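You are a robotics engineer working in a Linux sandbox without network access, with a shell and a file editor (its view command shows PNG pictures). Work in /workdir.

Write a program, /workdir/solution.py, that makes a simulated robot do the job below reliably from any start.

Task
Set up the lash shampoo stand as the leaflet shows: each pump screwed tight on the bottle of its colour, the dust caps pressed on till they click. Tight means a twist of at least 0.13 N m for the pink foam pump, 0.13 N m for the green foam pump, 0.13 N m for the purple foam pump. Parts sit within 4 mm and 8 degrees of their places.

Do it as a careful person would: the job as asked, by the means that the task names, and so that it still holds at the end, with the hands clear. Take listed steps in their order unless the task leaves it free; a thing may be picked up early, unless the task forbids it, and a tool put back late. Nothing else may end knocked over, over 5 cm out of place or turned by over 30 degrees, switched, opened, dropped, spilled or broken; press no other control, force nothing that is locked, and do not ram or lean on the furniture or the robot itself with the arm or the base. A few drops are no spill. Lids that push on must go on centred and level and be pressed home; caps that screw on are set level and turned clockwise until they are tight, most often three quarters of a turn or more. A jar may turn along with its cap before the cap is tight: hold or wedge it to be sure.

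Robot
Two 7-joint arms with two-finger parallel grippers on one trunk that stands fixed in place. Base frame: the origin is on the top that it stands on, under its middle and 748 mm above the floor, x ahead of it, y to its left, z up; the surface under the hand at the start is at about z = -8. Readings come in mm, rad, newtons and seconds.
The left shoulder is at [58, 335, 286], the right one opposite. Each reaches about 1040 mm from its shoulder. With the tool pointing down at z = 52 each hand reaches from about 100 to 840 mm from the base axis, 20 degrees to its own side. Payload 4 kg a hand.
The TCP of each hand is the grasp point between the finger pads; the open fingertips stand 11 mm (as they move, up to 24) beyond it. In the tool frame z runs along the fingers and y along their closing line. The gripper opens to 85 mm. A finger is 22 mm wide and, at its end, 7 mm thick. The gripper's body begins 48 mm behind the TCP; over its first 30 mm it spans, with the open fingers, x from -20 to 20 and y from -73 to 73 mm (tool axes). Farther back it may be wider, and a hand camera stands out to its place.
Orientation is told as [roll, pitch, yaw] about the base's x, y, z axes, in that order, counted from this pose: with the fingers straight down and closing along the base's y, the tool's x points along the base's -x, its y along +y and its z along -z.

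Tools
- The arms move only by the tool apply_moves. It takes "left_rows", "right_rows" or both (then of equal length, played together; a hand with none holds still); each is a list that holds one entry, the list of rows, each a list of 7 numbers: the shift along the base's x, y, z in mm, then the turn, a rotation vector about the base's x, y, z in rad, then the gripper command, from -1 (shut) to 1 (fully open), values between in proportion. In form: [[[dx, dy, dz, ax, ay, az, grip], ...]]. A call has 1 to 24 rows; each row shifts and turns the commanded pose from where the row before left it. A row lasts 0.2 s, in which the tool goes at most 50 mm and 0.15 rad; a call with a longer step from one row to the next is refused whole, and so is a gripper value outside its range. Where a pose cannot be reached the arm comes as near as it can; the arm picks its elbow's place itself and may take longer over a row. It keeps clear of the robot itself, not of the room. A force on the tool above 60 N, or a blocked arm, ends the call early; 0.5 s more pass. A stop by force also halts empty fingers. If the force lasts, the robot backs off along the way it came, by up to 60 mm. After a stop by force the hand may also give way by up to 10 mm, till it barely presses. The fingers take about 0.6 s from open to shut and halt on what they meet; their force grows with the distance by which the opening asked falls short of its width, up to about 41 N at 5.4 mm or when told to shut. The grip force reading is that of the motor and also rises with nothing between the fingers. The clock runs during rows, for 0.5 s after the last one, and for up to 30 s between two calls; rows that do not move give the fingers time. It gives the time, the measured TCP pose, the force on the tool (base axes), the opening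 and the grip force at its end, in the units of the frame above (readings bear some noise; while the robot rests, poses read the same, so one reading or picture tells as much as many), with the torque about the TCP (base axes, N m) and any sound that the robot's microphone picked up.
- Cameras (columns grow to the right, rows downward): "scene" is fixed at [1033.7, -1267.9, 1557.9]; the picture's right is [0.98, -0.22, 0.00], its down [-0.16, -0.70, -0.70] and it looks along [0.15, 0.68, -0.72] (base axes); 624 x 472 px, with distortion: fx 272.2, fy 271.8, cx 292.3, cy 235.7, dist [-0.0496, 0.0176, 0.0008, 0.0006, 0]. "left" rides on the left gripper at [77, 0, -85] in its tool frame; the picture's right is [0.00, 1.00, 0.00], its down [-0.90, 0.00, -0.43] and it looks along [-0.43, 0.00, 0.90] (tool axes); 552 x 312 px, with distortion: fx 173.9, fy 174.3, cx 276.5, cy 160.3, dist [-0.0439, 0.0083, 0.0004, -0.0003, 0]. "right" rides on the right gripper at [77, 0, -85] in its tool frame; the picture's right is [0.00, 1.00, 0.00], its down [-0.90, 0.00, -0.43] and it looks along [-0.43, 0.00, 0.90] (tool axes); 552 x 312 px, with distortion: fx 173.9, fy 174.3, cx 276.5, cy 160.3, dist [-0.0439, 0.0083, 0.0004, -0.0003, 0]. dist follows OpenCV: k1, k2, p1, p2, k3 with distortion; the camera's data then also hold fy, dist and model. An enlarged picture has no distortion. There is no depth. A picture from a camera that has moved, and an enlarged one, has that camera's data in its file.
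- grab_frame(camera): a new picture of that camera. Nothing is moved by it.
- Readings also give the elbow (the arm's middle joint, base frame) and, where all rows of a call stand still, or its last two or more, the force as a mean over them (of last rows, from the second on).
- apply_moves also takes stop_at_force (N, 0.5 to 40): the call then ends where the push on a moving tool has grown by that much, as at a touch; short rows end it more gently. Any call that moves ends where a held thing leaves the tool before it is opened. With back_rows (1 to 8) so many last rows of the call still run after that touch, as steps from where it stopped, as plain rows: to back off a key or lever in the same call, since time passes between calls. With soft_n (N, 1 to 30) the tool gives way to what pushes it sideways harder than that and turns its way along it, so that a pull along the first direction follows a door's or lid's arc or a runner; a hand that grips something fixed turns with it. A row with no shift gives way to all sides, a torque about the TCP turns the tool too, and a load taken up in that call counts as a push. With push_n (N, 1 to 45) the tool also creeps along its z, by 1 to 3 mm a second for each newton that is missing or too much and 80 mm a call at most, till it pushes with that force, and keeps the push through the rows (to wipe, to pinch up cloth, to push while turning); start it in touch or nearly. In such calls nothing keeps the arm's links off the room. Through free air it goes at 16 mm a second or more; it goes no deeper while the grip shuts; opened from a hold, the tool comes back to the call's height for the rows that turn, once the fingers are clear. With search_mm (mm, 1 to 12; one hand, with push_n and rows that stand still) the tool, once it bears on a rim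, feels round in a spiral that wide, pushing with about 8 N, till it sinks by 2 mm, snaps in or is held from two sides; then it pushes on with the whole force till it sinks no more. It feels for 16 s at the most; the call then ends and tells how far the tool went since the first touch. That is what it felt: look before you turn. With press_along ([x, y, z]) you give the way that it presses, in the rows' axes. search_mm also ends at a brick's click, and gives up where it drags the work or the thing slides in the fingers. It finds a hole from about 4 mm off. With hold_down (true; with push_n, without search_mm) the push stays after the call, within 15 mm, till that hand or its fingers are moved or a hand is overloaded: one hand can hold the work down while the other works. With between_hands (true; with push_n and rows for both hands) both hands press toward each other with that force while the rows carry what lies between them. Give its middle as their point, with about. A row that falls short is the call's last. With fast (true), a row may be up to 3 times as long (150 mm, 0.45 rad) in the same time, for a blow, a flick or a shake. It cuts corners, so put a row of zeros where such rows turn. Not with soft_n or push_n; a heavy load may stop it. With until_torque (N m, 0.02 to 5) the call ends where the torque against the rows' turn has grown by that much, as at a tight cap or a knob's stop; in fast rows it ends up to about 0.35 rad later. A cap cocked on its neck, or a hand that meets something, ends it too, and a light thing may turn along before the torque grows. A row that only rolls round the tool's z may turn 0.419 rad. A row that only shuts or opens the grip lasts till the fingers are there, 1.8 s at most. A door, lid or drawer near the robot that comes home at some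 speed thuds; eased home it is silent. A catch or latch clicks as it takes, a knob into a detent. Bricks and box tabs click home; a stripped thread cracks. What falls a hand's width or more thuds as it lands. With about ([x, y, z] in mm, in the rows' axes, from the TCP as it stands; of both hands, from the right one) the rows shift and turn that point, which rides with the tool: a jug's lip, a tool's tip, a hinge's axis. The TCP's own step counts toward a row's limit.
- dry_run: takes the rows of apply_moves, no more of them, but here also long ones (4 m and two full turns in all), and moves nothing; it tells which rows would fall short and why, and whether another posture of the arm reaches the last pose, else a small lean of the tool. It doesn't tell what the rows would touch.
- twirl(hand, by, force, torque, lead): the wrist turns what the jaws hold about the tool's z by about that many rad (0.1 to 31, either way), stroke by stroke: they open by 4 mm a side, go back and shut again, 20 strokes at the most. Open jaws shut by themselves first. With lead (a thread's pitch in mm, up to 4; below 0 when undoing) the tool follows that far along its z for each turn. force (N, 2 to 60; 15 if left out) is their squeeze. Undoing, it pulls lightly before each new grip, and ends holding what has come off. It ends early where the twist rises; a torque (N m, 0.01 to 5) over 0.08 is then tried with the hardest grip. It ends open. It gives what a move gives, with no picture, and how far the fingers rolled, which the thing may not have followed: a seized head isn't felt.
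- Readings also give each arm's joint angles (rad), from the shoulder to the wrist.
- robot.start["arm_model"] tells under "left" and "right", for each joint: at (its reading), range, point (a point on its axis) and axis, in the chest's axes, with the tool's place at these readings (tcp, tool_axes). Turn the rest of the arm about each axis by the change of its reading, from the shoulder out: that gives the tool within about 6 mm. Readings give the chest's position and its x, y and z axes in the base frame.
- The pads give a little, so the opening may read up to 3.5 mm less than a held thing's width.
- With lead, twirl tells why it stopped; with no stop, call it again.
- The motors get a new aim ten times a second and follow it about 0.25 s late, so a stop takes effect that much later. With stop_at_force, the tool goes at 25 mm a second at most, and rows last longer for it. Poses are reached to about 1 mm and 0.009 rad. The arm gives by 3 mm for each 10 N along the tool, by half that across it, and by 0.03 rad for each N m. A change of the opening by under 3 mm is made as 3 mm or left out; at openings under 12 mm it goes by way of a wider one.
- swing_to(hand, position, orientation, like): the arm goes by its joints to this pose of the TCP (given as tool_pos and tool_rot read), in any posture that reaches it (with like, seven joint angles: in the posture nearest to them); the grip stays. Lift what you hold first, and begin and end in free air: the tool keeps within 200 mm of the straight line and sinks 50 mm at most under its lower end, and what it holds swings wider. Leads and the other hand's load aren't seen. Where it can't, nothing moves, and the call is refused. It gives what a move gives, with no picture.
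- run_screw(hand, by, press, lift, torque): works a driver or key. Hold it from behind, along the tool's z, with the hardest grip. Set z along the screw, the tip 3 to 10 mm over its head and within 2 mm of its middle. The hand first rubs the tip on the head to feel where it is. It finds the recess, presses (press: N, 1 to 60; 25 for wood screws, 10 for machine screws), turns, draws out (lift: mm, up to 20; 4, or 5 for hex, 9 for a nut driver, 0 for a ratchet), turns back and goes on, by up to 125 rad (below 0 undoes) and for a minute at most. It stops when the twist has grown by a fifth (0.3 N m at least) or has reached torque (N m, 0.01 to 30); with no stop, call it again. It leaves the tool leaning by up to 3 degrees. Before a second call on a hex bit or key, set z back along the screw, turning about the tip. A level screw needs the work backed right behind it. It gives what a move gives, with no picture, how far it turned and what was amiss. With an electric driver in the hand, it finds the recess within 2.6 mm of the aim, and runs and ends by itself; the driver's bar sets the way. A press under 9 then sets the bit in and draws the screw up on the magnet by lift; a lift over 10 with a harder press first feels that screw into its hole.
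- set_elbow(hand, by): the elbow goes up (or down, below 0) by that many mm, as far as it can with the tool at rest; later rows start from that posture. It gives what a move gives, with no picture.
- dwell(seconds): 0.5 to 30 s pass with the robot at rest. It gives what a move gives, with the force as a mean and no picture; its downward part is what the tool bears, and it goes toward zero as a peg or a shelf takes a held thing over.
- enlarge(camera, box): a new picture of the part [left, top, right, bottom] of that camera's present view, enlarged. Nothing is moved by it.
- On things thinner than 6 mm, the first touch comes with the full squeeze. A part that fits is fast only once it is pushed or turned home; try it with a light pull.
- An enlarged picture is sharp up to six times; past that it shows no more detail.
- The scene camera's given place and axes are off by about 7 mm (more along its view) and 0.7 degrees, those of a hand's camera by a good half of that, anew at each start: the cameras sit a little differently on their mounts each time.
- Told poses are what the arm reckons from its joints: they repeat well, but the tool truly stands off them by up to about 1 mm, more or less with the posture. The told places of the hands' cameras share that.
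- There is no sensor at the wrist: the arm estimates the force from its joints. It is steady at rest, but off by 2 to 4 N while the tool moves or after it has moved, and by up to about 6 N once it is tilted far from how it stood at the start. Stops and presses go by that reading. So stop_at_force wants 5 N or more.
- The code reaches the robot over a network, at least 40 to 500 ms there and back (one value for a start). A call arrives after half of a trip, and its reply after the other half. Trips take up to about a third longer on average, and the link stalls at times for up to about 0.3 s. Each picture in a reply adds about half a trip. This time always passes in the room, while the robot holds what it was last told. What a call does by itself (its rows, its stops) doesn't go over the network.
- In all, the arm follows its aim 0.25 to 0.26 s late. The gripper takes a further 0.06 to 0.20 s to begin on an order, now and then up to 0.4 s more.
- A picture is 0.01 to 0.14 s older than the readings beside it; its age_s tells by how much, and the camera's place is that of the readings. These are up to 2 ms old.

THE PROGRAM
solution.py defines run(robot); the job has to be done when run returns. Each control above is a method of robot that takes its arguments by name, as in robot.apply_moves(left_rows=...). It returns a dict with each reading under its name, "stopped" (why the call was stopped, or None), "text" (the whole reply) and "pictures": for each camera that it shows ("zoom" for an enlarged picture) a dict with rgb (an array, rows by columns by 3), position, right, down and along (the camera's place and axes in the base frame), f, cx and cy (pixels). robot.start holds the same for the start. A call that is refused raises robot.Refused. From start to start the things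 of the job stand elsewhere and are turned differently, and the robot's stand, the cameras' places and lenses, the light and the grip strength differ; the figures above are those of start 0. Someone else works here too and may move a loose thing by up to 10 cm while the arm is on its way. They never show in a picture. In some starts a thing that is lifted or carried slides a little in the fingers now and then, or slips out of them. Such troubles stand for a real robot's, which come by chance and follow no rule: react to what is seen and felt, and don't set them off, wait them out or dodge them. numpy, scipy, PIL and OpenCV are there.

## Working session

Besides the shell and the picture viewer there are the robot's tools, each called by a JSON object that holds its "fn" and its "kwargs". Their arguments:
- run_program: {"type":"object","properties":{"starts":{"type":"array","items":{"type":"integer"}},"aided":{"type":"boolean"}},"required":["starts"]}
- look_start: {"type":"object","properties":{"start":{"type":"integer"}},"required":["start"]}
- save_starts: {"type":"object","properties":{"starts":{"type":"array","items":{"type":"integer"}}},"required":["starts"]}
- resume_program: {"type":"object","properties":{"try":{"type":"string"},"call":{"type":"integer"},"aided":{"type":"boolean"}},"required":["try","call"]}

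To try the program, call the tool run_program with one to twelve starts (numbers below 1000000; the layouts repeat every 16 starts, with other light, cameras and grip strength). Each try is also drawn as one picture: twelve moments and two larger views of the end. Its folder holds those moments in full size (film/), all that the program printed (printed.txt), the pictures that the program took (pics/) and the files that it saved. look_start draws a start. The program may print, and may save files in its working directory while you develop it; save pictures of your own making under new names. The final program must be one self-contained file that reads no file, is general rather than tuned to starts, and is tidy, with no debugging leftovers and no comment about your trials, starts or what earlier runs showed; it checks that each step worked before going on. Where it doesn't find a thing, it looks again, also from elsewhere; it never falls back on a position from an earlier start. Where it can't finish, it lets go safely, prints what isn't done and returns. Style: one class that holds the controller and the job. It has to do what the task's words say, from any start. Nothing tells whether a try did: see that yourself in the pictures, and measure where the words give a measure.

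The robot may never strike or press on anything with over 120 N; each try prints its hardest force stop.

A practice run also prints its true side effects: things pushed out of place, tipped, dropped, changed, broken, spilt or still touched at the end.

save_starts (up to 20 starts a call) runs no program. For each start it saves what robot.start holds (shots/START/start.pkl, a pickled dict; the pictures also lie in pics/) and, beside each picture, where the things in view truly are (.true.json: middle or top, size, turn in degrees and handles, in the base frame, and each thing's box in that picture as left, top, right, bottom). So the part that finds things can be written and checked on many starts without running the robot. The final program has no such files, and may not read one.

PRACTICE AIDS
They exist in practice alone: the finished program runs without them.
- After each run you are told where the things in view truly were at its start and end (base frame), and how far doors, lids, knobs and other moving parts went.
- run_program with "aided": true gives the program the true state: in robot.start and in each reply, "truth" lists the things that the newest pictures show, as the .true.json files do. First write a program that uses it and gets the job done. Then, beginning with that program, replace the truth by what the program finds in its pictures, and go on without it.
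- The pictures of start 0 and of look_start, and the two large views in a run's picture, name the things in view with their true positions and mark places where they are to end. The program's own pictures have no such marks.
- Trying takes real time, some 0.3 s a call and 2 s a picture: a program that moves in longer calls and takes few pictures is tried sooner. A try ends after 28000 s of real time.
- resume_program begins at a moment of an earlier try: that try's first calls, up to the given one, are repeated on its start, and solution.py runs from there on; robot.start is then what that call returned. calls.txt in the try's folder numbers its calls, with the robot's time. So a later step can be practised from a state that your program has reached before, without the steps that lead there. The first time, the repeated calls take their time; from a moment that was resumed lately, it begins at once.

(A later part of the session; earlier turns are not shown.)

```bash
cd /workdir && sed -n 235,275p runs/034_start79/log.txt | cut -c1-200; sed -n 205,240p runs/034_start73/log.txt | cut -c1-200; sed -n '760,767p;808,816p;852,862p' runs/034_start66/calls.txt | cut -c1-400
```

```text
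[891 1306s cpu69] jaws 30.5 34.7 23.3
[893 1308s cpu69] hold slid 0.6 scores 0.15 0.19 w 34.7 err [-0.1  0.6  0.1] tilt 1/0 yaw 137.0
[893 1308s cpu69] carry left
[897 1311s cpu70]  hold slid 0.4 scores 0.21 0.23 w 34.7 err [ 0.1  0.5 -0.4] tilt 0/1 yaw 134.0
[898 1311s cpu70]  stand moved 0.5 score 0.36 err [-0.4  0.   0.9] tilt 0/0 yaw 132.0
[898 1311s cpu70] insert left
[902 1317s cpu70]     ! ['stopped in row 7 (left hand): F'] [644.2, 194.0, 129.1] [1.4, 0.2, 2.8]
[903 1318s cpu70]     ! ['stopped in row 2 (left hand): F'] [644.4, 193.8, 129.0] [1.8, 0.4, 1.9]
[903 1318s cpu70] let_go left
[906 1322s cpu70] locate cap
[911 1327s cpu70]  recognise cap 4.0 [909, 911] True 0.30 col 1.00 [644.1 193.9 119.8] moved [-0.3 -0.1  1.6] err [-0.9  0.9  1.4] tilt 0/0 yaw 134.0
[911 1327s cpu70] press_home cap
[914 1330s cpu70]  stand moved 0.6 score 0.42 err [-0.7 -0.3  0.9] tilt 0/0 yaw 132.0
[918 1334s cpu70]     ! ['stopped in row 4 (left hand): F'] [643.9, 193.7, 156.9] [1.1, 0.8, 2.4]
Setback: the cap did not click.
[920 1336s cpu70] back_off
[921 1338s cpu71] == install cap
[921 1338s cpu71] locate cap
[926 1345s cpu71]  recognise cap 4.0 [924, 926] True 0.41 col 1.00 [668.6 576.3  16.8] moved [ 0.2  0.4 -1.5] err [-0.4 -0.7 -0.6] tilt 0/0 yaw 91.0
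[926 1345s cpu71] grasp left st21 sl0 side1 d10 c2.8 [ 0.  0. 45.]
[930 1350s cpu71] confirm 0.19 moved [-0.1 -0.6  0.2] err [-0.5 -1.2 -0.4] tilt 0/0 yaw 91.0
[936 1356s cpu71] jaws 30.5 34.7 22.9
[938 1358s cpu71] hold slid 0.9 scores 0.25 0.25 w 34.7 err [-0.7 -0.9  0.6] tilt 1/0 yaw 91.0
[938 1358s cpu71] carry left
[942 1362s cpu71]  hold slid 0.7 scores 0.15 0.17 w 34.7 err [-0.9  0.5 -0.4] tilt 0/1 yaw 21.0
[943 1362s cpu71]  stand moved 0.6 score 0.50 err [-0.5  0.1  0.9] tilt 0/0 yaw 132.0
[943 1362s cpu71] insert left
[947 1367s cpu71]     ! ['stopped in row 7 (left hand): F'] [598.1, 245.1, 128.8] [1.9, 0.3, 2.0]
[948 1368s cpu71]     ! ['stopped in row 2 (left hand): F'] [598.9, 244.7, 129.0] [0.8, 1.1, 1.9]
[948 1368s cpu71] let_go left
[951 1372s cpu71] locate cap
[956 1377s cpu72]  recognise cap 4.0 [954, 956] True 0.27 col 1.00 [599.1 245.  120. ] moved [ 0.6 -0.1  1.8] err [-0.9 -0.   1.6] tilt 0/0 yaw 21.0
[956 1377s cpu72] press_home cap
[959 1380s cpu72]  stand moved 0.2 score 0.44 err [-0.6  0.1  0.9] tilt 0/0 yaw 132.0
[963 1385s cpu72]     ! ['stopped in row 4 (left hand): F'] [598.6, 245.3, 157.0] [0.6, 0.2, 2.3]
[964 1386s cpu72]     ! ['stopped in row 1 (left hand): F'] [598.8, 245.4, 157.0] [0.9, 0.4, 3.4]
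[965 1388s cpu72]     ! ['heard: snap'] [602.1, 243.2, 154.8] [-4.0, 1.8, 41.0]
[967 1390s cpu72] == install cap
[967 1390s cpu72] locate cap
[972 1396s cpu72]  recognise cap 4.0 [970, 972] True 0.27 col 1.00 [643.6 193.7 119.3] moved [ 0.2 -0.4  1. ] err [-0.4  0.7  0.9] tilt 0/0 yaw 134.0
[972 1396s cpu72] press_home cap
[823 1143s cpu59] carry left
[827 1147s cpu60]  hold slid 0.7 scores 0.09 0.17 w 34.4 err [0.6 0.5 1.6] tilt 1/0 yaw 35.0
[828 1147s cpu60]  stand moved 0.7 score 0.51 err [-0.  -0.5 -0.5] tilt 0/0 yaw 141.0
[828 1147s cpu60] insert left
[832 1152s cpu60]     ! ['stopped in row 7 (left hand): F'] [537.0, -39.3, 130.6] [-0.3, -1.9, 2.8]
[833 1154s cpu60]     ! ['stopped in row 2 (left hand): F'] [536.8, -38.6, 130.9] [0.1, -2.3, 1.1]
[833 1154s cpu60] let_go left
[836 1157s cpu60] locate cap
[841 1164s cpu60]  recognise cap 4.0 [839, 841] True 0.38 col 1.00 [539.7 -38.4 120.5] moved [-0.6 -0.4 -1.7] err [-0.3 -0.4 -0.9] tilt 0/0 yaw 35.0
[841 1164s cpu60] press_home cap
[844 1166s cpu60]  stand moved 0.3 score 0.47 err [ 0.  -0.5 -0.5] tilt 0/0 yaw 141.0
[848 1171s cpu60]     ! ['stopped in row 4 (left hand): F'] [540.6, -37.5, 159.1] [-2.1, -1.0, 1.4]
Setback: the cap did not click.
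[850 1173s cpu60] back_off
[851 1174s cpu61] == install cap
[851 1174s cpu61] locate cap
[856 1182s cpu61]  recognise cap 4.0 [854, 856] True 0.35 col 1.00 [765.4 184.3  18.7] moved [ 0.3 -0.2  0.3] err [ 0.4  0.3 -1.7] tilt 0/0 yaw -136.0
[856 1182s cpu61] grasp left st21 sl12 side1 d10 c3.1 [ 0.  0. 45.]
[860 1189s cpu61] confirm 0.19 moved [-0.3 -0.2  0. ] err [ 0.1  0.2 -1.6] tilt 0/0 yaw -136.0
[866 1195s cpu61] jaws 30.5 34.8 34.3
[868 1196s cpu61] hold slid 0.8 scores 0.11 0.15 w 34.8 err [-0.3 -0.  -2. ] tilt 0/0 yaw -137.0
[868 1196s cpu61] carry left
[872 1201s cpu62]  hold slid 1.4 scores 0.13 0.15 w 34.8 err [ 0.5 -0.1 -1.2] tilt 2/0 yaw 159.0
[873 1201s cpu62]  stand moved 0.7 score 0.24 err [-0.2 -1.1 -0.5] tilt 0/0 yaw 141.0
[873 1201s cpu62] insert left
[877 1206s cpu62]     ! ['stopped in row 6 (left hand): F'] [488.2, 5.8, 133.8] [-1.5, -1.5, -0.1]
[878 1207s cpu62]     ! ['stopped in row 2 (left hand): F'] [488.3, 5.1, 131.1] [-1.3, -1.6, 1.5]
[879 1208s cpu62]     ! ['stopped in row 2 (left hand): F'] [488.5, 5.1, 131.2] [-2.5, -0.2, 2.3]
[879 1208s cpu62] let_go left
[882 1211s cpu62] locate cap
[887 1217s cpu62]  recognise cap 4.0 [885, 887] True 0.38 col 1.00 [487.8   4.4 120.8] moved [-0.2  0.9  0.3] err [ 0.9  0.3 -0.6] tilt 2/0 yaw 158.0
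[887 1217s cpu62] press_home cap
[890 1220s cpu62]  stand moved 0.7 score 0.33 err [ 0.  -0.6 -0.5] tilt 0/0 yaw 141.0
[894 1224s cpu62]     ! ['stopped in row 4 (left hand): F'] [487.2, 4.6, 158.6] [-0.5, -2.3, 3.8]
[895 1225s cpu62]     ! ['stopped in row 1 (left hand): F'] [488.3, 4.3, 158.6] [-0.9, -2.0, 2.2]
[896 1226s cpu62]     ! ['stopped in row 1 (left hand): F'] [488.1, 4.3, 158.6] [-0.4, -1.5, 0.5]
760 1188.1 s apply_moves
761 1188.9 s apply_moves
762 1190.6 s apply_moves
763 1191.7 s apply_moves
764 1192.8 s apply_moves
765 1195.0 s apply_moves
766 1196.7 s apply_moves
767 1197.7 s apply_moves
808 1252.4 s dry_run
809 1252.5 s enlarge
810 1254.2 s apply_moves
811 1256.0 s apply_moves
812 1257.2 s apply_moves
813 1259.5 s apply_moves
814 1260.9 s apply_moves
815 1262.0 s apply_moves
816 1264.6 s swing_to
852 1310.0 s dry_run
853 1310.2 s enlarge
854 1311.8 s apply_moves
855 1312.6 s apply_moves
856 1313.5 s apply_moves
857 1315.1 s apply_moves
858 1316.0 s apply_moves
859 1317.2 s apply_moves
860 1318.8 s apply_moves
861 1320.7 s swing_to
862 1322.2 s apply_moves
```

```bash
cd /workdir && for s in 68 69 71 79 72 65 67 73 66; do echo "== $s"; grep -n "heard\|press_home\|twist {'p" runs/034_start$s/log.txt | cut -c1-160; done
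```

```text
== 68
148:[515 801s cpu50]  twist {'push_n': 15.0} [0.11, 0.1, 0.32, 0.55, 0.42, 0.38, 0.32] 0.40
178:[617 982s cpu54]  twist {'push_n': 45.0} [-0.07, -0.01, 0.12, 0.06, 0.05, -0.05, 0.05] 0.05
221:[793 1270s cpu64]  twist {'push_n': 15.0} [0.07, 0.02, 0.3, 0.23, 0.18, 0.47, 0.28] 0.29
237:[837 1347s cpu67]     ! ['heard: snap', 'stopped in row 7 (left hand): F'] [498.4, 173.4, 134.4] [0.5, 0.8, -1.8]
253:[869 1391s cpu68]     ! ['heard: snap', 'stopped in row 6 (left hand): F'] [493.1, 108.0, 137.2] [0.8, 3.0, 0.1]
288:[941 1498s cpu73] press_home cap
290:[948 1508s cpu73]     ! ['heard: snap', 'stopped in row 4 (left hand): F'] [485.7, 37.2, 162.1] [-0.3, 1.4, -1.3]
== 69
114:[450 644s cpu46]  twist {'push_n': 15.0} [0.86, 1.43, 1.37, 1.1, 1.06, 1.42, 1.53] 1.30
166:[676 977s cpu53]  twist {'push_n': 15.0} [0.31, 0.81, 1.1, 1.26, 1.49, 1.59, 1.42] 1.37
211:[868 1279s cpu62]  twist {'push_n': 15.0} [0.17, 0.66, 1.44, 1.62, 1.49, 1.37, 1.1] 1.40
227:[914 1356s cpu64]     ! ['heard: snap', 'stopped in row 6 (left hand): F'] [605.8, 192.5, 134.3] [0.0, -1.7, 2.0]
245:[950 1398s cpu66]     ! ['heard: snap', 'stopped in row 2 (left hand): F'] [606.8, 125.5, 134.7] [0.8, -1.0, 1.9]
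261:[984 1438s cpu67]     ! ['heard: snap', 'stopped in row 7 (left hand): F'] [603.1, 60.1, 135.8] [2.4, 0.0, 2.2]
== 71
116:[423 651s cpu49]  twist {'push_n': 15.0} [0.68, 1.46, 1.66, 1.21, 1.15, 1.08, 1.1] 1.24
159:[590 929s cpu57]  twist {'push_n': 15.0} [0.32, 1.14, 1.2, 1.09, 1.13, 1.35, 1.44] 1.24
204:[752 1214s cpu65]  twist {'push_n': 15.0} [0.71, 1.19, 1.19, 1.11, 1.15, 1.22, 1.45] 1.22
221:[796 1288s cpu67]     ! ['heard: snap', 'stopped in row 2 (left hand): F'] [678.4, 351.8, 131.9] [-0.8, -0.4, 1.9]
251:[862 1393s cpu79]     ! ['heard: snap', 'stopped in row 7 (left hand): F'] [613.4, 332.0, 131.8] [-0.4, -0.4, 1.5]
315:[1009 1651s cpu97]     ! ['heard: snap', 'stopped in row 2 (left hand): F'] [552.2, 306.7, 132.6] [-0.7, -0.5, 1.3]
== 79
106:[401 578s cpu47]  twist {'push_n': 15.0} [0.57, 1.23, 1.34, 1.52, 1.13, 0.72, 0.54] 1.05
150:[569 828s cpu54]  twist {'push_n': 15.0} [0.41, 1.21, 1.48, 1.71, 1.2, 1.2, 1.1] 1.34
204:[813 1193s cpu66]  twist {'push_n': 15.0} [0.75, 1.15, 1.28, 1.41, 1.64, 1.78, 1.21] 1.46
225:[865 1271s cpu68] press_home cap
229:[874 1282s cpu68]     ! ['heard: snap'] [690.5, 142.5, 155.5] [-8.9, 4.6, 41.0]
246:[911 1327s cpu70] press_home cap
267:[956 1377s cpu72] press_home cap
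271:[965 1388s cpu72]     ! ['heard: snap'] [602.1, 243.2, 154.8] [-4.0, 1.8, 41.0]
275:[972 1396s cpu72] press_home cap
279:[981 1407s cpu72]     ! ['heard: snap'] [646.2, 192.9, 154.7] [-6.2, 4.5, 42.2]
== 72
159:[792 1393s cpu164]  twist {'push_n': 15.0} [0.75, 1.33, 1.45, 1.08, 0.91, 1.27, 1.65] 1.27
207:[995 1742s cpu172]  twist {'push_n': 15.0} [0.32, 0.91, 1.63, 1.7, 1.57, 1.51, 1.22] 1.53
253:[1181 2045s cpu180]  twist {'push_n': 15.0} [0.86, 1.13, 1.06, 1.01, 1.16, 1.0, 1.11] 1.07
280:[1238 2142s cpu185] press_home cap
284:[1247 2154s cpu185]     ! ['heard: snap'] [440.8, -50.9, 155.5] [-4.4, 5.0, 42.3]
301:[1284 2204s cpu188] press_home cap
305:[1293 2217s cpu188]     ! ['heard: snap'] [425.1, 15.3, 154.8] [-3.2, 3.0, 42.5]
322:[1329 2267s cpu189] press_home cap
326:[1338 2280s cpu189]     ! ['heard: snap'] [407.5, 81.2, 155.2] [-3.3, 3.3, 40.7]
== 65
161:[784 1124s cpu137]  twist {'push_n': 15.0} [0.17, 0.91, 1.42, 1.47, 1.3, 1.07, 1.09] 1.27
207:[977 1422s cpu147]  twist {'push_n': 15.0} [-0.02, 0.97, 1.78, 1.03, 1.06, 1.06, 1.34] 1.25
254:[1171 1706s cpu155]  twist {'push_n': 15.0} [0.91, 1.48, 1.48, 1.67, 1.64, 1.89, 1.78] 1.69
275:[1220 1771s cpu158] press_home cap
280:[1230 1783s cpu158]     ! ['heard: snap'] [444.6, -87.9, 157.6] [-5.8, 7.4, 42.9]
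297:[1267 1825s cpu160] press_home cap
301:[1276 1836s cpu160]     ! ['heard: snap'] [478.4, -28.2, 157.8] [-4.8, 4.4, 41.7]
314:[1305 1873s cpu161]     ! ['heard: snap', 'stopped in row 2 (left hand): F'] [511.4, 37.4, 129.3] [-0.5, -0.5, -0.2]
== 67
92:[396 656s cpu45]  twist {'push_n': 15.0} [-0.05, 0.14, 0.49, 0.51, 0.46, 0.41, 0.56] 0.49
137:[660 1046s cpu49]  twist {'push_n': 15.0} [0.22, 0.12, 0.41, 0.57, 0.77, 0.67, 0.76] 0.64
183:[829 1341s cpu59]  twist {'push_n': 15.0} [0.2, 0.52, 0.68, 0.71, 0.53, 0.56, 0.49] 0.59
204:[885 1436s cpu62] press_home cap
208:[894 1449s cpu62]     ! ['heard: snap'] [479.5, 59.4, 154.8] [-7.5, 3.8, 39.0]
225:[931 1502s cpu64] press_home cap
229:[940 1516s cpu64]     ! ['heard: snap'] [459.6, -7.1, 154.7] [-5.8, 4.6, 39.9]
247:[979 1574s cpu65] press_home cap
251:[988 1587s cpu65]     ! ['heard: snap'] [438.3, -73.8, 154.5] [-6.7, 3.3, 41.7]
== 73
97:[399 550s cpu38]  twist {'push_n': 15.0} [0.14, 0.2, 0.31, 0.52, 0.56, 0.6, 0.55] 0.51
143:[568 802s cpu48]  twist {'push_n': 15.0} [-0.04, -0.12, -0.21, -0.01, 0.04, -0.05, 0.0] -0.05
148:[621 851s cpu48]  twist {'push_n': 15.0} [0.13, 0.07, 0.16, 0.43, 0.57, 0.75, 0.79] 0.54
194:[794 1101s cpu58]  twist {'push_n': 15.0} [0.12, 0.67, 0.81, 0.67, 0.45, 0.45, 0.67] 0.61
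214:[841 1164s cpu60] press_home cap
236:[887 1217s cpu62] press_home cap
241:[897 1228s cpu62]     ! ['heard: snap'] [489.1, 2.5, 156.7] [-6.9, 4.8, 42.3]
245:[904 1238s cpu63] press_home cap
249:[913 1248s cpu63]     ! ['heard: snap'] [542.8, -40.3, 156.5] [-6.0, 3.8, 41.8]
266:[950 1290s cpu64] press_home cap
270:[959 1301s cpu64]     ! ['heard: snap'] [435.6, 45.9, 156.9] [-7.6, 4.7, 43.4]
== 66
93:[377 576s cpu49]  twist {'push_n': 15.0} [0.26, 0.76, 1.36, 0.89, 0.98, 0.94, 0.83] 1.00
137:[551 847s cpu57]  twist {'push_n': 15.0} [0.16, 0.07, 0.83, 0.67, 0.59, 0.6, 0.67] 0.67
179:[704 1109s cpu68]  twist {'push_n': 15.0} [0.77, 0.77, 1.0, 0.96, 1.28, 1.22, 1.08] 1.11
199:[755 1183s cpu70] press_home cap
204:[765 1195s cpu70]     ! ['heard: snap'] [452.1, -18.3, 157.1] [-5.9, -6.1, 42.5]
221:[806 1250s cpu72] press_home cap
225:[813 1260s cpu72]     ! ['heard: snap'] [505.9, -64.4, 156.0] [-5.8, 7.6, 41.7]
242:[850 1306s cpu73] press_home cap
250:[865 1326s cpu73] press_home cap
258:[880 1344s cpu73] press_home cap
265:[894 1362s cpu73] press_home cap
273:[909 1381s cpu74] press_home cap
281:[924 1401s cpu74] press_home cap
289:[939 1421s cpu74] press_home cap
297:[954 1440s cpu74] press_home cap
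305:[969 1459s cpu74] press_home cap
```

```bash
cd /workdir && sed -n 1,225p runs/034_start68/log.txt | cut -c1-190
```

```text
[0 0s cpu0] == get_bearings
[2 3s cpu0] survey_table
[4 9s cpu0]     posture off [0.44, -0.01, 0.44, 0.01, -0.01, 0.0, 0.01] [-1.2  0.  -1.1  1.7 -0.   1.5  1.7]
[58 84s cpu1]     posture off [0.19, 0.04, 0.08, -0.0, 0.05, 0.02, -0.12] [-2.8  0.4 -2.6  2.   0.2  1.5  2.8]
[64 90s cpu1]     posture off [0.15, 0.03, 0.07, -0.0, 0.04, 0.02, -0.09] [-1.9  0.3 -2.5  2.   0.2  1.5  2.5]
[134 210s cpu19] search pink bottle 32 [(0.45, [530.0, -129.0, 60.0], 1.0)]
[134 210s cpu20] search green bottle 32 [(0.28, [472.0, -237.0, 61.0], 1.0), (0.04, [298.0, 160.0, 52.0], 1.0), (0.03, [227.0, 229.0, 55.0], 1.0), (0.03, [571.0, 431.0, 55.0], 1.0)]
[134 210s cpu20] search purple bottle 32 [(0.35, [529.0, -298.0, 61.0], 1.0), (0.05, [411.0, 329.0, 57.0], 1.0), (0.04, [307.0, 178.0, 59.0], 1.0), (0.02, [254.0, 137.0, 59.0], 1.0)]
[134 210s cpu24] search pink pump 32 [(0.39, [549.0, 362.0, 22.0], 0.0), (0.38, [549.0, 362.0, 23.0], 0.0), (0.23, [238.0, 194.0, 21.0], 0.5), (0.15, [252.0, 204.0, 25.0], -0.5)]
[134 210s cpu28] search green pump 32 [(0.4, [567.0, 442.0, 22.0], 0.0), (0.39, [567.0, 442.0, 22.0], 0.0), (0.12, [222.0, 62.0, 24.0], -0.5), (0.1, [249.0, 222.0, 21.0], -0.2)]
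[134 210s cpu31] search purple pump 32 [(0.4, [436.0, 325.0, 26.0], -0.3)]
[134 210s cpu32] search brush 32 [(0.48, [433.0, -226.0, 64.0], 1.0), (0.46, [445.0, -147.0, 64.0], 1.0), (0.11, [471.0, 528.0, 65.0], 1.0), (0.11, [484.0, 423.0, 62.0], 1.0)]
[134 210s cpu33] search cap 32 [(0.33, [665.0, 475.0, 24.0], 1.0), (0.33, [649.0, 330.0, 24.0], 1.0), (0.29, [662.0, 403.0, 23.0], 1.0), (0.1, [103.0, -370.0, 23.0], 1.0)]
[134 210s cpu33] table -2.2 {'stand': ([514.0, 90.0], -112), 'leaflet': ([347.0, 188.0], 84), 'rack': ([558.0, 420.0], 84), 'pump tray': ([553.0, 420.0], 84), 'sockets': ([498.0, -195.0], 82
[134 210s cpu34] == install purple bottle
[134 210s cpu34] locate purple bottle
[142 250s cpu35]  recognise purple bottle 4.0 [140, 142] True 0.37 col 1.00 [ 529.6 -298.1   60.6] moved [ 0.1 -0.5  0.1] err [-0.4 -0.1  0.1] tilt 0/0 yaw -151.0
[142 250s cpu35]  recognise green bottle 2.0 [140, 142] True 0.39 col 1.00 [ 473.1 -237.5   61.3] moved [ 0.6 -0.7  0. ] err [ 0.1 -0.5  0.8] tilt 0/0 yaw 85.0
[142 250s cpu35]  recognise brush 2.0 [140, 142] True 0.42 col 1.00 [ 434.  -227.2   66.1] moved [ 1.3 -1.3  2.5] err [ 1.  -1.2  3.3] tilt 0/0 yaw 82.0
[142 250s cpu35] grasp right st62 sl0 side1 d6 c0.8 [ 0.  0. 45.]
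[146 260s cpu35] confirm 0.43 moved [-0.4 -0.3 -0. ] err [-0.9 -0.4  0.1] tilt 0/0 yaw -151.0
[151 267s cpu35] jaws 30.0 40.0 30.5
[153 269s cpu36] hold slid 1.2 scores 0.21 0.21 w 40.0 err [-1.  -0.2 -1.3] tilt 0/0 yaw -151.0
[153 269s cpu36] carry right
[158 276s cpu36]  hold slid 1.4 scores 0.26 0.27 w 39.6 err [ 0.1 -2.   0.3] tilt 0/0 yaw -156.0
[159 276s cpu36]  stand moved 0.6 score 0.53 err [-0.6 -0.9 -0.2] tilt 0/0 yaw -112.0
[159 276s cpu36] insert right
[163 284s cpu36]     ! ['stopped in row 7 (right hand): F'] [499.5, 21.5, 73.7] [0.4, -1.1, 2.7]
[164 285s cpu36]     ! ['stopped in row 2 (right hand): F'] [499.6, 21.8, 73.7] [-0.3, -1.4, 2.7]
[164 285s cpu36] let_go right
[167 289s cpu36] locate purple bottle
[172 295s cpu36]  recognise purple bottle 4.0 [170, 172] True 0.46 col 1.00 [499.   22.9  61.8] moved [-0.5  1.  -0.9] err [ 0.  -0.1 -0.7] tilt 0/0 yaw -156.0
[172 295s cpu37] == install pink bottle
[172 295s cpu37] locate pink bottle
[176 302s cpu38]  recognise pink bottle 4.0 [174, 176] True 0.49 col 1.00 [ 529.8 -129.6   60. ] moved [-0.5 -0.5 -0.1] err [-1.2 -0.6 -0.5] tilt 0/0 yaw 40.0
[176 302s cpu38]  recognise brush 2.0 [174, 176] True 0.51 col 1.00 [ 444.5 -147.    63.2] moved [-0.2 -0.2 -0.4] err [-0.5  0.   0.4] tilt 0/0 yaw 82.0
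[176 302s cpu38] grasp left st62 sl0 side1 d6 c0.8 [ 0.  0. 45.]
[184 320s cpu38] confirm 0.41 moved [ 0.9  0.8 -0.6] err [-0.3  0.2 -1. ] tilt 0/0 yaw 40.0
[190 328s cpu38] jaws 30.0 39.2 28.2
[192 330s cpu38] hold slid 1.5 scores 0.25 0.28 w 39.2 err [0.3 0.1 0.4] tilt 0/0 yaw 40.0
[192 330s cpu38] carry left
[195 334s cpu39]  hold slid 2.3 scores 0.04 0.21 w 38.8 err [ 0.1  2.5 22.8] tilt 3/2 yaw 95.0
[202 345s cpu42]  stand moved 58.0 score 0.09 err [-0.3  0.3 -0.2] tilt 0/0 yaw -95.0
[205 351s cpu42]  hold slid 2.3 scores 0.00 0.11 w 38.8 err [ 1.2  1.8 24. ] tilt 1/6 yaw -35.0
[206 351s cpu42]  stand moved 0.5 score 0.50 err [-0.1 -0.2 -0.2] tilt 0/0 yaw -95.0
[206 351s cpu42] insert left
[210 358s cpu42]     ! ['stopped in row 2 (left hand): F'] [495.4, 171.8, 99.5] [-2.0, 1.0, -0.5]
[211 359s cpu42]     ! ['stopped in row 3 (left hand): F'] [494.6, 171.5, 95.9] [-0.2, 3.0, -0.4]
[212 361s cpu42]     ! ['stopped in row 2 (left hand): F'] [494.8, 171.5, 95.9] [-0.3, 1.7, 0.3]
[217 366s cpu42]     ! ['stopped in row 3 (left hand): F'] [497.7, 173.2, 95.5] [-0.7, 0.0, 1.5]
[218 368s cpu42]     ! ['stopped in row 2 (left hand): F'] [498.0, 173.1, 95.7] [-0.6, -0.2, 1.2]
[223 373s cpu42]     ! ['stopped in row 3 (left hand): F'] [497.8, 173.3, 95.6] [-0.8, 1.4, 0.9]
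[224 375s cpu42]     ! ['stopped in row 2 (left hand): F'] [497.6, 173.0, 95.6] [-1.5, 1.4, 0.2]
[229 380s cpu42]     ! ['stopped in row 3 (left hand): F'] [496.3, 174.6, 94.7] [-0.2, 0.2, 0.1]
[230 381s cpu42]     ! ['stopped in row 2 (left hand): F'] [496.2, 174.4, 94.7] [0.0, 0.8, -0.4]
[235 387s cpu42]     ! ['stopped in row 3 (left hand): F'] [496.9, 172.8, 95.3] [-1.0, 1.9, 0.0]
[236 389s cpu42]     ! ['stopped in row 2 (left hand): F'] [496.9, 172.9, 95.3] [0.1, 1.7, 0.1]
[241 394s cpu42]     ! ['stopped in row 3 (left hand): F'] [496.8, 171.8, 95.6] [-0.6, 2.0, 1.2]
[242 396s cpu42]     ! ['stopped in row 2 (left hand): F'] [497.2, 171.9, 95.5] [-1.3, 2.7, 1.8]
[245 399s cpu42]     ! ['stopped in row 3 (left hand): F'] [497.7, 171.9, 95.7] [-0.4, 1.3, -0.2]
[246 400s cpu42]     ! ['stopped in row 2 (left hand): F'] [498.0, 171.1, 95.7] [-0.8, 1.0, 0.1]
[251 406s cpu42]     ! ['stopped in row 3 (left hand): F'] [499.7, 172.7, 96.1] [-0.2, 2.5, 1.7]
[252 407s cpu42]     ! ['stopped in row 2 (left hand): F'] [499.7, 172.7, 96.0] [-0.2, 1.7, 1.3]
[257 413s cpu42]     ! ['stopped in row 3 (left hand): F'] [498.7, 173.4, 95.6] [-0.7, 1.4, 0.4]
[258 414s cpu42]     ! ['stopped in row 2 (left hand): F'] [498.7, 173.4, 95.6] [-0.2, 1.1, 0.5]
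[263 419s cpu42]     ! ['stopped in row 2 (left hand): F'] [498.1, 174.9, 96.4] [0.0, 1.4, -0.2]
[264 421s cpu42]     ! ['stopped in row 2 (left hand): F'] [498.2, 174.5, 96.5] [0.0, 2.2, -0.3]
[269 426s cpu42]     ! ['stopped in row 3 (left hand): F'] [496.8, 175.4, 95.8] [-0.6, 0.4, 0.1]
[270 427s cpu42]     ! ['stopped in row 2 (left hand): F'] [496.7, 175.3, 95.7] [-1.3, -0.1, 0.6]
[275 433s cpu42]     ! ['stopped in row 3 (left hand): F'] [496.1, 174.4, 95.6] [0.0, 1.2, -0.3]
[276 434s cpu42]     ! ['stopped in row 2 (left hand): F'] [495.9, 174.3, 95.5] [-0.3, 1.6, -0.2]
[281 440s cpu42]     ! ['stopped in row 3 (left hand): F'] [495.5, 174.6, 95.0] [-1.5, 1.7, 1.0]
[282 441s cpu42]     ! ['stopped in row 2 (left hand): F'] [495.3, 173.8, 95.4] [-0.9, 1.3, -0.4]
[287 447s cpu42]     ! ['stopped in row 2 (left hand): F'] [494.5, 172.4, 96.3] [-0.3, 1.7, -0.6]
[288 448s cpu42]     ! ['stopped in row 2 (left hand): F'] [494.8, 172.5, 96.3] [-1.1, 1.5, -0.5]
[293 454s cpu42]     ! ['stopped in row 3 (left hand): F'] [495.4, 171.5, 96.3] [-1.1, -0.4, -2.2]
[294 455s cpu42]     ! ['stopped in row 2 (left hand): F'] [495.3, 171.5, 96.3] [-1.2, 0.3, -1.5]
[299 461s cpu42]     ! ['stopped in row 3 (left hand): F'] [496.6, 170.4, 96.5] [-1.1, 1.2, -0.2]
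[300 462s cpu42]     ! ['stopped in row 2 (left hand): F'] [495.8, 170.1, 96.7] [-2.2, 1.0, -0.5]
[305 468s cpu42]     ! ['stopped in row 3 (left hand): F'] [496.9, 170.1, 96.6] [-0.9, 1.5, -0.3]
[306 469s cpu42]     ! ['stopped in row 2 (left hand): F'] [496.8, 169.9, 96.6] [0.6, 1.6, -1.1]
[309 472s cpu42]     ! ['stopped in row 2 (left hand): F'] [499.2, 170.4, 96.4] [-0.7, 0.1, 0.8]
[310 474s cpu42]     ! ['stopped in row 2 (left hand): F'] [499.2, 170.3, 96.5] [-0.3, 0.1, 0.2]
[315 480s cpu42]     ! ['stopped in row 3 (left hand): F'] [499.6, 170.2, 96.5] [-1.2, 1.5, 0.8]
[316 481s cpu42]     ! ['stopped in row 2 (left hand): F'] [499.5, 170.4, 96.5] [-1.5, -0.2, 0.4]
Setback: the pink bottle did not go in.
[317 482s cpu42] back_off
[318 484s cpu42] == install pink bottle
[318 484s cpu42] carry left
[321 486s cpu43]  hold slid 10.8 scores 0.07 0.33 w 38.4 err [-0.2 -1.   0.3] tilt 10/10 yaw -35.0
[322 486s cpu43]  stand moved 0.3 score 0.49 err [ 0.1 -0.2 -0.2] tilt 0/0 yaw -95.0
[325 489s cpu43]  hold slid 0.5 scores 0.25 0.25 w 38.4 err [ 0.1 -1.   0.3] tilt 0/0 yaw -45.0
[326 489s cpu43]  stand moved 0.3 score 0.54 err [-0.1 -0.4 -0.2] tilt 0/0 yaw -95.0
[326 489s cpu43] insert left
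[330 497s cpu43]     ! ['stopped in row 6 (left hand): F'] [499.3, 168.3, 75.4] [-1.7, 1.4, 0.8]
[331 498s cpu43]     ! ['stopped in row 2 (left hand): F'] [499.5, 168.2, 75.4] [-1.2, 1.0, 0.5]
[331 498s cpu43] let_go left
[334 502s cpu43] locate pink bottle
[339 509s cpu43]  recognise pink bottle 4.0 [337, 339] True 0.44 col 1.00 [497.1 172.9  61.8] moved [-0.4  0.9 -1. ] err [ 0.1 -0.1 -0.7] tilt 0/0 yaw -45.0
[339 509s cpu44] == install green bottle
[339 509s cpu44] locate green bottle
[345 522s cpu44]  recognise green bottle 4.0 [343, 345] True 0.45 col 1.00 [ 472.5 -237.1   59.9] moved [-0.6  0.4 -1.5] err [-0.5 -0.1 -0.6] tilt 0/0 yaw 85.0
[345 522s cpu44] grasp right st62 sl12 side-1 d6 c0.9 [ 0.  0. 45.]
[349 528s cpu44] confirm 0.47 moved [ 0.2 -0.1 -0.2] err [-0.3 -0.2 -0.8] tilt 0/0 yaw 85.0
[355 536s cpu44] jaws 30.0 39.2 28.1
[357 538s cpu44] hold slid 0.0 scores 0.39 0.41 w 39.2 err [-0.3 -0.1 -0.9] tilt 0/0 yaw 85.0
[357 538s cpu44] carry right
[362 546s cpu45]  hold slid 1.3 scores 0.37 0.37 w 39.2 err [ 0.4 -0.3 -1. ] tilt 0/0 yaw -160.0
[363 546s cpu45]  stand moved 0.7 score 0.51 err [ 0.1 -1.  -0.2] tilt 0/0 yaw -95.0
[363 546s cpu45] insert right
[367 554s cpu45]     ! ['stopped in row 6 (right hand): F'] [491.4, 104.6, 73.1] [-1.3, 1.2, 1.3]
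[368 555s cpu45]     ! ['stopped in row 1 (right hand): F'] [491.4, 104.8, 73.0] [-1.1, 0.9, 1.0]
[368 555s cpu45] let_go right
[371 559s cpu45] locate green bottle
[376 566s cpu45]  recognise green bottle 4.0 [374, 376] True 0.45 col 1.00 [492.1 103.2  61.6] moved [ 0.6 -0.8  1. ] err [ 0.1 -0.8 -0.9] tilt 0/0 yaw -160.0
[376 566s cpu46] == install pink pump
[376 566s cpu46] locate pink pump
[383 582s cpu46]  recognise pink pump 4.0 [381, 383] True 0.51 col 1.00 [548.7 362.1  22.6] moved [-0.3  0.1  0.4] err [ 0.4 -0.1  0.6] tilt 90/90 yaw 23.0
[383 582s cpu46]  recognise green pump 2.0 [381, 383] True 0.42 col 1.00 [567.  442.7  22.8] moved [-0.5  0.2  0.3] err [-0.1  0.   0.7] tilt 90/90 yaw 44.0
[383 582s cpu46]  recognise purple pump 2.0 [381, 383] True 0.30 col 1.00 [434.7 325.4  26. ] moved [-1.2  0.5 -0.2] err [-1.3  0.3 -1. ] tilt 110/110 yaw 86.0
[383 582s cpu46] grasp left st77 sl65 side1 d16 c5.4 [50.  0. 85.]
[387 588s cpu46] confirm 0.48 moved [ 0.2 -0.2 -0.2] err [ 0.6 -0.2  0.4] tilt 90/90 yaw 23.0
[393 596s cpu46] jaws 27.0 36.8 30.1
[397 602s cpu47] hold slid 0.9 scores 0.20 0.24 w 36.8 err [0.  0.6 0.8] tilt 90/90 yaw 101.0
[397 602s cpu47] carry left
[402 614s cpu47]  hold slid 1.4 scores 0.14 0.15 w 36.8 err [-0.2 -0.7 -1.3] tilt 0/0 yaw 59.0
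[403 614s cpu47]  stand moved 1.3 score 0.26 err [ 0.3  0.3 -0.2] tilt 0/0 yaw -95.0
[403 614s cpu47] insert left
[407 624s cpu47]     ! ['stopped in row 13 (left hand): F'] [504.3, 185.5, 107.0] [-0.7, -0.4, -0.3]
[408 625s cpu47]     ! ['stopped in row 2 (left hand): F'] [505.5, 186.0, 107.2] [-0.8, 0.3, -0.8]
[409 626s cpu47]     ! ['stopped in row 2 (left hand): F'] [505.1, 185.7, 107.1] [-0.5, -0.4, -1.2]
[409 626s cpu47] let_go left
[412 630s cpu47] locate pink pump
[417 639s cpu48]  recognise pink pump 4.0 [415, 417] True 0.37 col 1.00 [497.1 173.2  91.5] moved [-0.7  0.1  1.5] err [0.1 0.2 1. ] tilt 0/0 yaw 59.0
[417 639s cpu48] screw pink pump
[423 656s cpu50]  confirm 0.34 moved [-0.   0.1  1.1] err [ 0.6 -0.   0.8] tilt 0/0 yaw 59.0
[429 664s cpu50]  jaws 30.0 38.4 33.9
[433 674s cpu50]  team right 9 c4.7 {'hand': 'left', 'station': 55.0, 'width': 40.0, 'opening': 49.0, 'slant': np.float64(1.0122909661567112), 'side': -1, 'depth': 6, 'cost': 0.48}
[441 688s cpu50]  stroke right 1.40/1.40 [498.7 173.6 132.6] w 29.6 [-5.4, -4.5, 15.6] Mz 0.01
[450 702s cpu50]  stroke right 1.39/1.40 [498.4 173.4 131.8] w 29.2 [-4.6, -4.0, 13.9] Mz 0.01
[459 718s cpu50]  stroke right 1.41/1.40 [497.9 173.5 131.6] w 29.6 [-4.5, -5.5, 15.4] Mz 0.0
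[468 732s cpu50]  stroke right 1.40/1.40 [498.8 173.3 130.7] w 28.8 [-5.5, -2.7, 14.8] Mz -0.03
[477 748s cpu50]  stroke right 1.40/1.40 [497.4 173.3 130.3] w 29.6 [-3.0, -1.1, 14.7] Mz 0.02
[484 760s cpu50]  stroke right 1.40/1.40 [497.9 173.5 129.9] w 29.2 [-2.1, -3.7, 14.4] Mz 0.05
[493 774s cpu50]     ! ['stopped in row 7 (right hand): the torque grew by the amount asked'] [498.3, 173.5, 128.3] [-1.3, 0.6, 1.8]
[493 774s cpu50]  stroke right 1.11/1.40 [498.3 173.5 128.3] w 29.2 [-1.3, 0.6, 1.8] Mz -0.08
[503 786s cpu50]  twist {} [-0.02, -0.03, -0.1, -0.06, -0.05, -0.03, -0.09] -0.07
[515 801s cpu50]  twist {'push_n': 15.0} [0.11, 0.1, 0.32, 0.55, 0.42, 0.38, 0.32] 0.40
[517 803s cpu50]  back_off
[523 818s cpu50]  locate pink pump
[529 828s cpu50]   recognise pink pump 4.0 [527, 529] True 0.36 col 1.00 [497.5 174.1  86.2] moved [-0.1  1.3 -0.6] err [-0.5  0.1 -0.3] tilt 0/0 yaw -121.0
[529 828s cpu50]   recognise purple pump 2.0 [527, 529] True 0.37 col 1.00 [435.4 325.3  27.2] moved [ 0.7 -0.   1.2] err [-0.6  0.3  0.2] tilt 110/110 yaw 86.0
[529 828s cpu51] == install green pump
[529 828s cpu51] locate green pump
[534 838s cpu51]  recognise green pump 4.0 [532, 534] True 0.52 col 1.00 [563.  450.   22.3] moved [-4.   7.3 -0.5] err [-0.1  0.3  0.3] tilt 90/90 yaw 120.0
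[534 838s cpu51]  recognise cap 2.0 [532, 534] True 0.38 col 1.00 [664.  475.3  23.7] moved [-0.7  0.4  0. ] err [-0.   0.3 -0.7] tilt 0/0 yaw -88.0
[534 838s cpu51]  recognise cap 2.0 [532, 534] True 0.38 col 1.00 [660.5 403.5  24.1] moved [-1.   0.5  0.7] err [-0.5  0.5 -0.3] tilt 0/0 yaw -93.0
[534 838s cpu51] grasp left st77 sl65 side1 d16 c8.7 [ 21.7 -12.5  85. ]
[538 846s cpu51] confirm 0.49 moved [-0.1 -0.2  0.2] err [-0.2  0.1  0.5] tilt 90/90 yaw 120.0
[544 854s cpu51] jaws 27.0 36.8 30.2
[548 859s cpu52] hold slid 1.4 scores 0.29 0.30 w 36.8 err [-0.4 -0.6 -0.2] tilt 90/90 yaw 119.0
[548 859s cpu52] carry left
[554 871s cpu52]  hold slid 0.9 scores 0.10 0.15 w 36.8 err [ 0.2  0.1 -0.9] tilt 0/0 yaw -135.0
[555 871s cpu52]  stand moved 0.3 score 0.25 err [ 0.3 -0.7 -0.2] tilt 0/0 yaw -95.0
[555 871s cpu52] insert left
[559 880s cpu52]     ! ['stopped in row 13 (left hand): F'] [485.3, 90.9, 106.4] [-0.8, 0.4, -0.1]
[560 882s cpu52]     ! ['stopped in row 2 (left hand): F'] [485.4, 90.7, 106.4] [-1.4, 0.9, 0.0]
[560 882s cpu52] let_go left
[563 886s cpu52] locate green pump
[569 894s cpu53]  recognise green pump 4.0 [567, 569] True 0.39 col 1.00 [490.2 105.6  90.7] moved [-0.6  0.3  0.1] err [ 0.2 -0.4  0.2] tilt 0/0 yaw -135.0
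[569 894s cpu53] screw green pump
[571 898s cpu54]  team left 25 c20.7 None
[579 920s cpu54]  stroke left 2.10/4.19 [492.7 103.3 128.4] w 29.6 [-5.9, 5.6, 43.0] Mz -0.22
[588 940s cpu54]  stroke left 2.10/4.19 [493.3 103.3 126.5] w 29.2 [-10.1, 4.8, 44.7] Mz -0.12
[595 956s cpu54]     ! ['stopped in row 7 (left hand): the torque grew by the amount asked'] [494.3, 104.6, 126.8] [-2.4, -0.1, 2.6]
[595 956s cpu54]  stroke left 1.18/4.19 [494.3 104.6 126.8] w 29.2 [-2.4, -0.1, 2.6] Mz -0.13
[605 968s cpu54]  twist {} [-0.01, -0.09, 0.01, -0.18, -0.22, -0.18, -0.19] -0.15
[617 982s cpu54]  twist {'push_n': 45.0} [-0.07, -0.01, 0.12, 0.06, 0.05, -0.05, 0.05] 0.05
[619 984s cpu54]  back_off
[620 986s cpu54]  locate green pump
[627 999s cpu54]   recognise green pump 4.0 [625, 627] True 0.37 col 1.00 [492.3 105.5  86.2] moved [ 1.1  0.2 -0.6] err [ 0.3  0.5 -0.3] tilt 0/0 yaw 17.0
[627 999s cpu54] == install purple pump
[627 999s cpu54] locate purple pump
[632 1009s cpu55]  recognise purple pump 4.0 [630, 632] True 0.39 col 1.00 [435.6 325.1  26.9] moved [ 0.2 -0.2 -0.4] err [-0.4  0.1 -0.1] tilt 110/110 yaw 86.0
[632 1009s cpu56] grasp left st77 sl102 side-1 d16 c3.3 [-21.7 -12.5  85. ]
[636 1016s cpu56] confirm 0.37 moved [-0.1 -0.2 -0. ] err [-0.5 -0.2 -0.1] tilt 110/110 yaw 86.0
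[642 1024s cpu56] jaws 27.0 36.8 28.1
[646 1028s cpu56] hold slid 6.4 scores 0.20 0.28 w 36.8 err [-1.1  0.1 -1.6] tilt 106/106 yaw 83.0
[646 1028s cpu56] carry left
[646 1028s cpu56] set_down left
[649 1037s cpu59]  hold slid 6.1 scores 0.19 0.34 w 36.8 err [-0.1 -1.1 -0.6] tilt 87/86 yaw 176.0
[651 1042s cpu59]  let_go left
[654 1046s cpu59] locate purple pump
[659 1052s cpu59]  recognise purple pump 4.0 [657, 659] True 0.49 col 1.00 [599.6 209.1  16. ] moved [ 0.1 -0.4  0.9] err [ 0.6 -0.4  0.1] tilt 90/90 yaw -180.0
[659 1052s cpu60] grasp right st77 sl35 side-1 d16 c5.0 [ 0.  0. 85.]
[667 1072s cpu60] confirm 0.45 moved [-0.1 -0.8 -0.5] err [ 0.4 -1.2 -0.4] tilt 90/90 yaw -180.0
[673 1080s cpu60] jaws 27.0 36.8 29.1
[677 1084s cpu60] hold slid 0.2 scores 0.12 0.18 w 36.8 err [-0.6 -0.8 -0.8] tilt 90/90 yaw -180.0
[677 1084s cpu60] carry right
[683 1096s cpu61]  hold slid 0.4 scores 0.25 0.27 w 36.8 err [ 0.5 -1.2 -0.3] tilt 0/1 yaw -145.0
[684 1096s cpu61]  stand moved 1.5 score 0.57 err [-0.2 -0.7 -0.2] tilt 0/0 yaw -95.0
[684 1096s cpu61] insert right
[688 1105s cpu61]     ! ['stopped in row 13 (right hand): F'] [475.1, 38.3, 112.6] [-1.4, -0.5, 0.7]
[689 1107s cpu61]     ! ['stopped in row 2 (right hand): F'] [474.9, 38.5, 112.7] [-0.3, 0.1, 0.8]
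[689 1107s cpu61] let_go right
[692 1111s cpu61] locate purple pump
[698 1120s cpu61]  recognise purple pump 4.0 [696, 698] True 0.35 col 1.00 [484.5  37.6  91. ] moved [-0.5  0.8 -0.2] err [-0.5 -0.4  0.5] tilt 0/0 yaw -145.0
[698 1120s cpu61] screw purple pump
[702 1130s cpu64]  confirm 0.33 moved [0.2 1.2 1.4] err [ 0.2 -0.3  1.1] tilt 0/0 yaw -145.0
[706 1137s cpu64]  jaws 30.0 39.6 28.5
[709 1144s cpu64]  team left 9 c3.7 {'hand': 'right', 'station': 55.0, 'width': 40.0, 'opening': 49.0, 'slant': np.float64(1.3264502315156905), 'side': 1, 'depth': 6, 'cost': 0.48}
[717 1158s cpu64]  stroke left 1.39/1.40 [485.2  37.  131.3] w 29.2 [-1.5, 6.1, 14.9] Mz -0.26
[726 1172s cpu64]  stroke left 1.40/1.40 [486.   37.7 131.1] w 29.6 [-2.3, 3.8, 14.7] Mz -0.25
[735 1186s cpu64]  stroke left 1.40/1.40 [485.5  37.2 130.6] w 29.2 [-4.4, 4.5, 14.1] Mz -0.1
[744 1201s cpu64]  stroke left 1.39/1.40 [485.9  37.6 129.2] w 29.2 [-1.9, 3.9, 15.2] Mz -0.27
[753 1216s cpu64]  stroke left 1.39/1.40 [485.6  37.2 128.7] w 29.6 [-4.0, 4.0, 13.5] Mz -0.21
[762 1230s cpu64]  stroke left 1.40/1.40 [485.9  37.5 128.1] w 29.2 [-4.3, 3.7, 14.8] Mz -0.11
[771 1244s cpu64]     ! ['stopped in row 7 (left hand): the torque grew by the amount asked'] [485.4, 37.4, 126.8] [-0.7, 1.4, -1.0]
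[771 1244s cpu64]  stroke left 1.15/1.40 [485.4  37.4 126.8] w 29.2 [-0.7, 1.4, -1.0] Mz -0.25
[781 1256s cpu64]  twist {} [-0.12, -0.07, -0.14, -0.17, -0.09, -0.04, -0.4] -0.17
[793 1270s cpu64]  twist {'push_n': 15.0} [0.07, 0.02, 0.3, 0.23, 0.18, 0.47, 0.28] 0.29
[795 1273s cpu64]  back_off
[802 1290s cpu64]  locate purple pump
[807 1298s cpu65]   recognise purple pump 4.0 [805, 807] True 0.34 col 1.00 [485.5  37.8  86.4] moved [ 0.5  1.3 -0.4] err [-0.5 -0.2 -0.1] tilt 0/0 yaw 34.0
[807 1298s cpu66] == install cap
```

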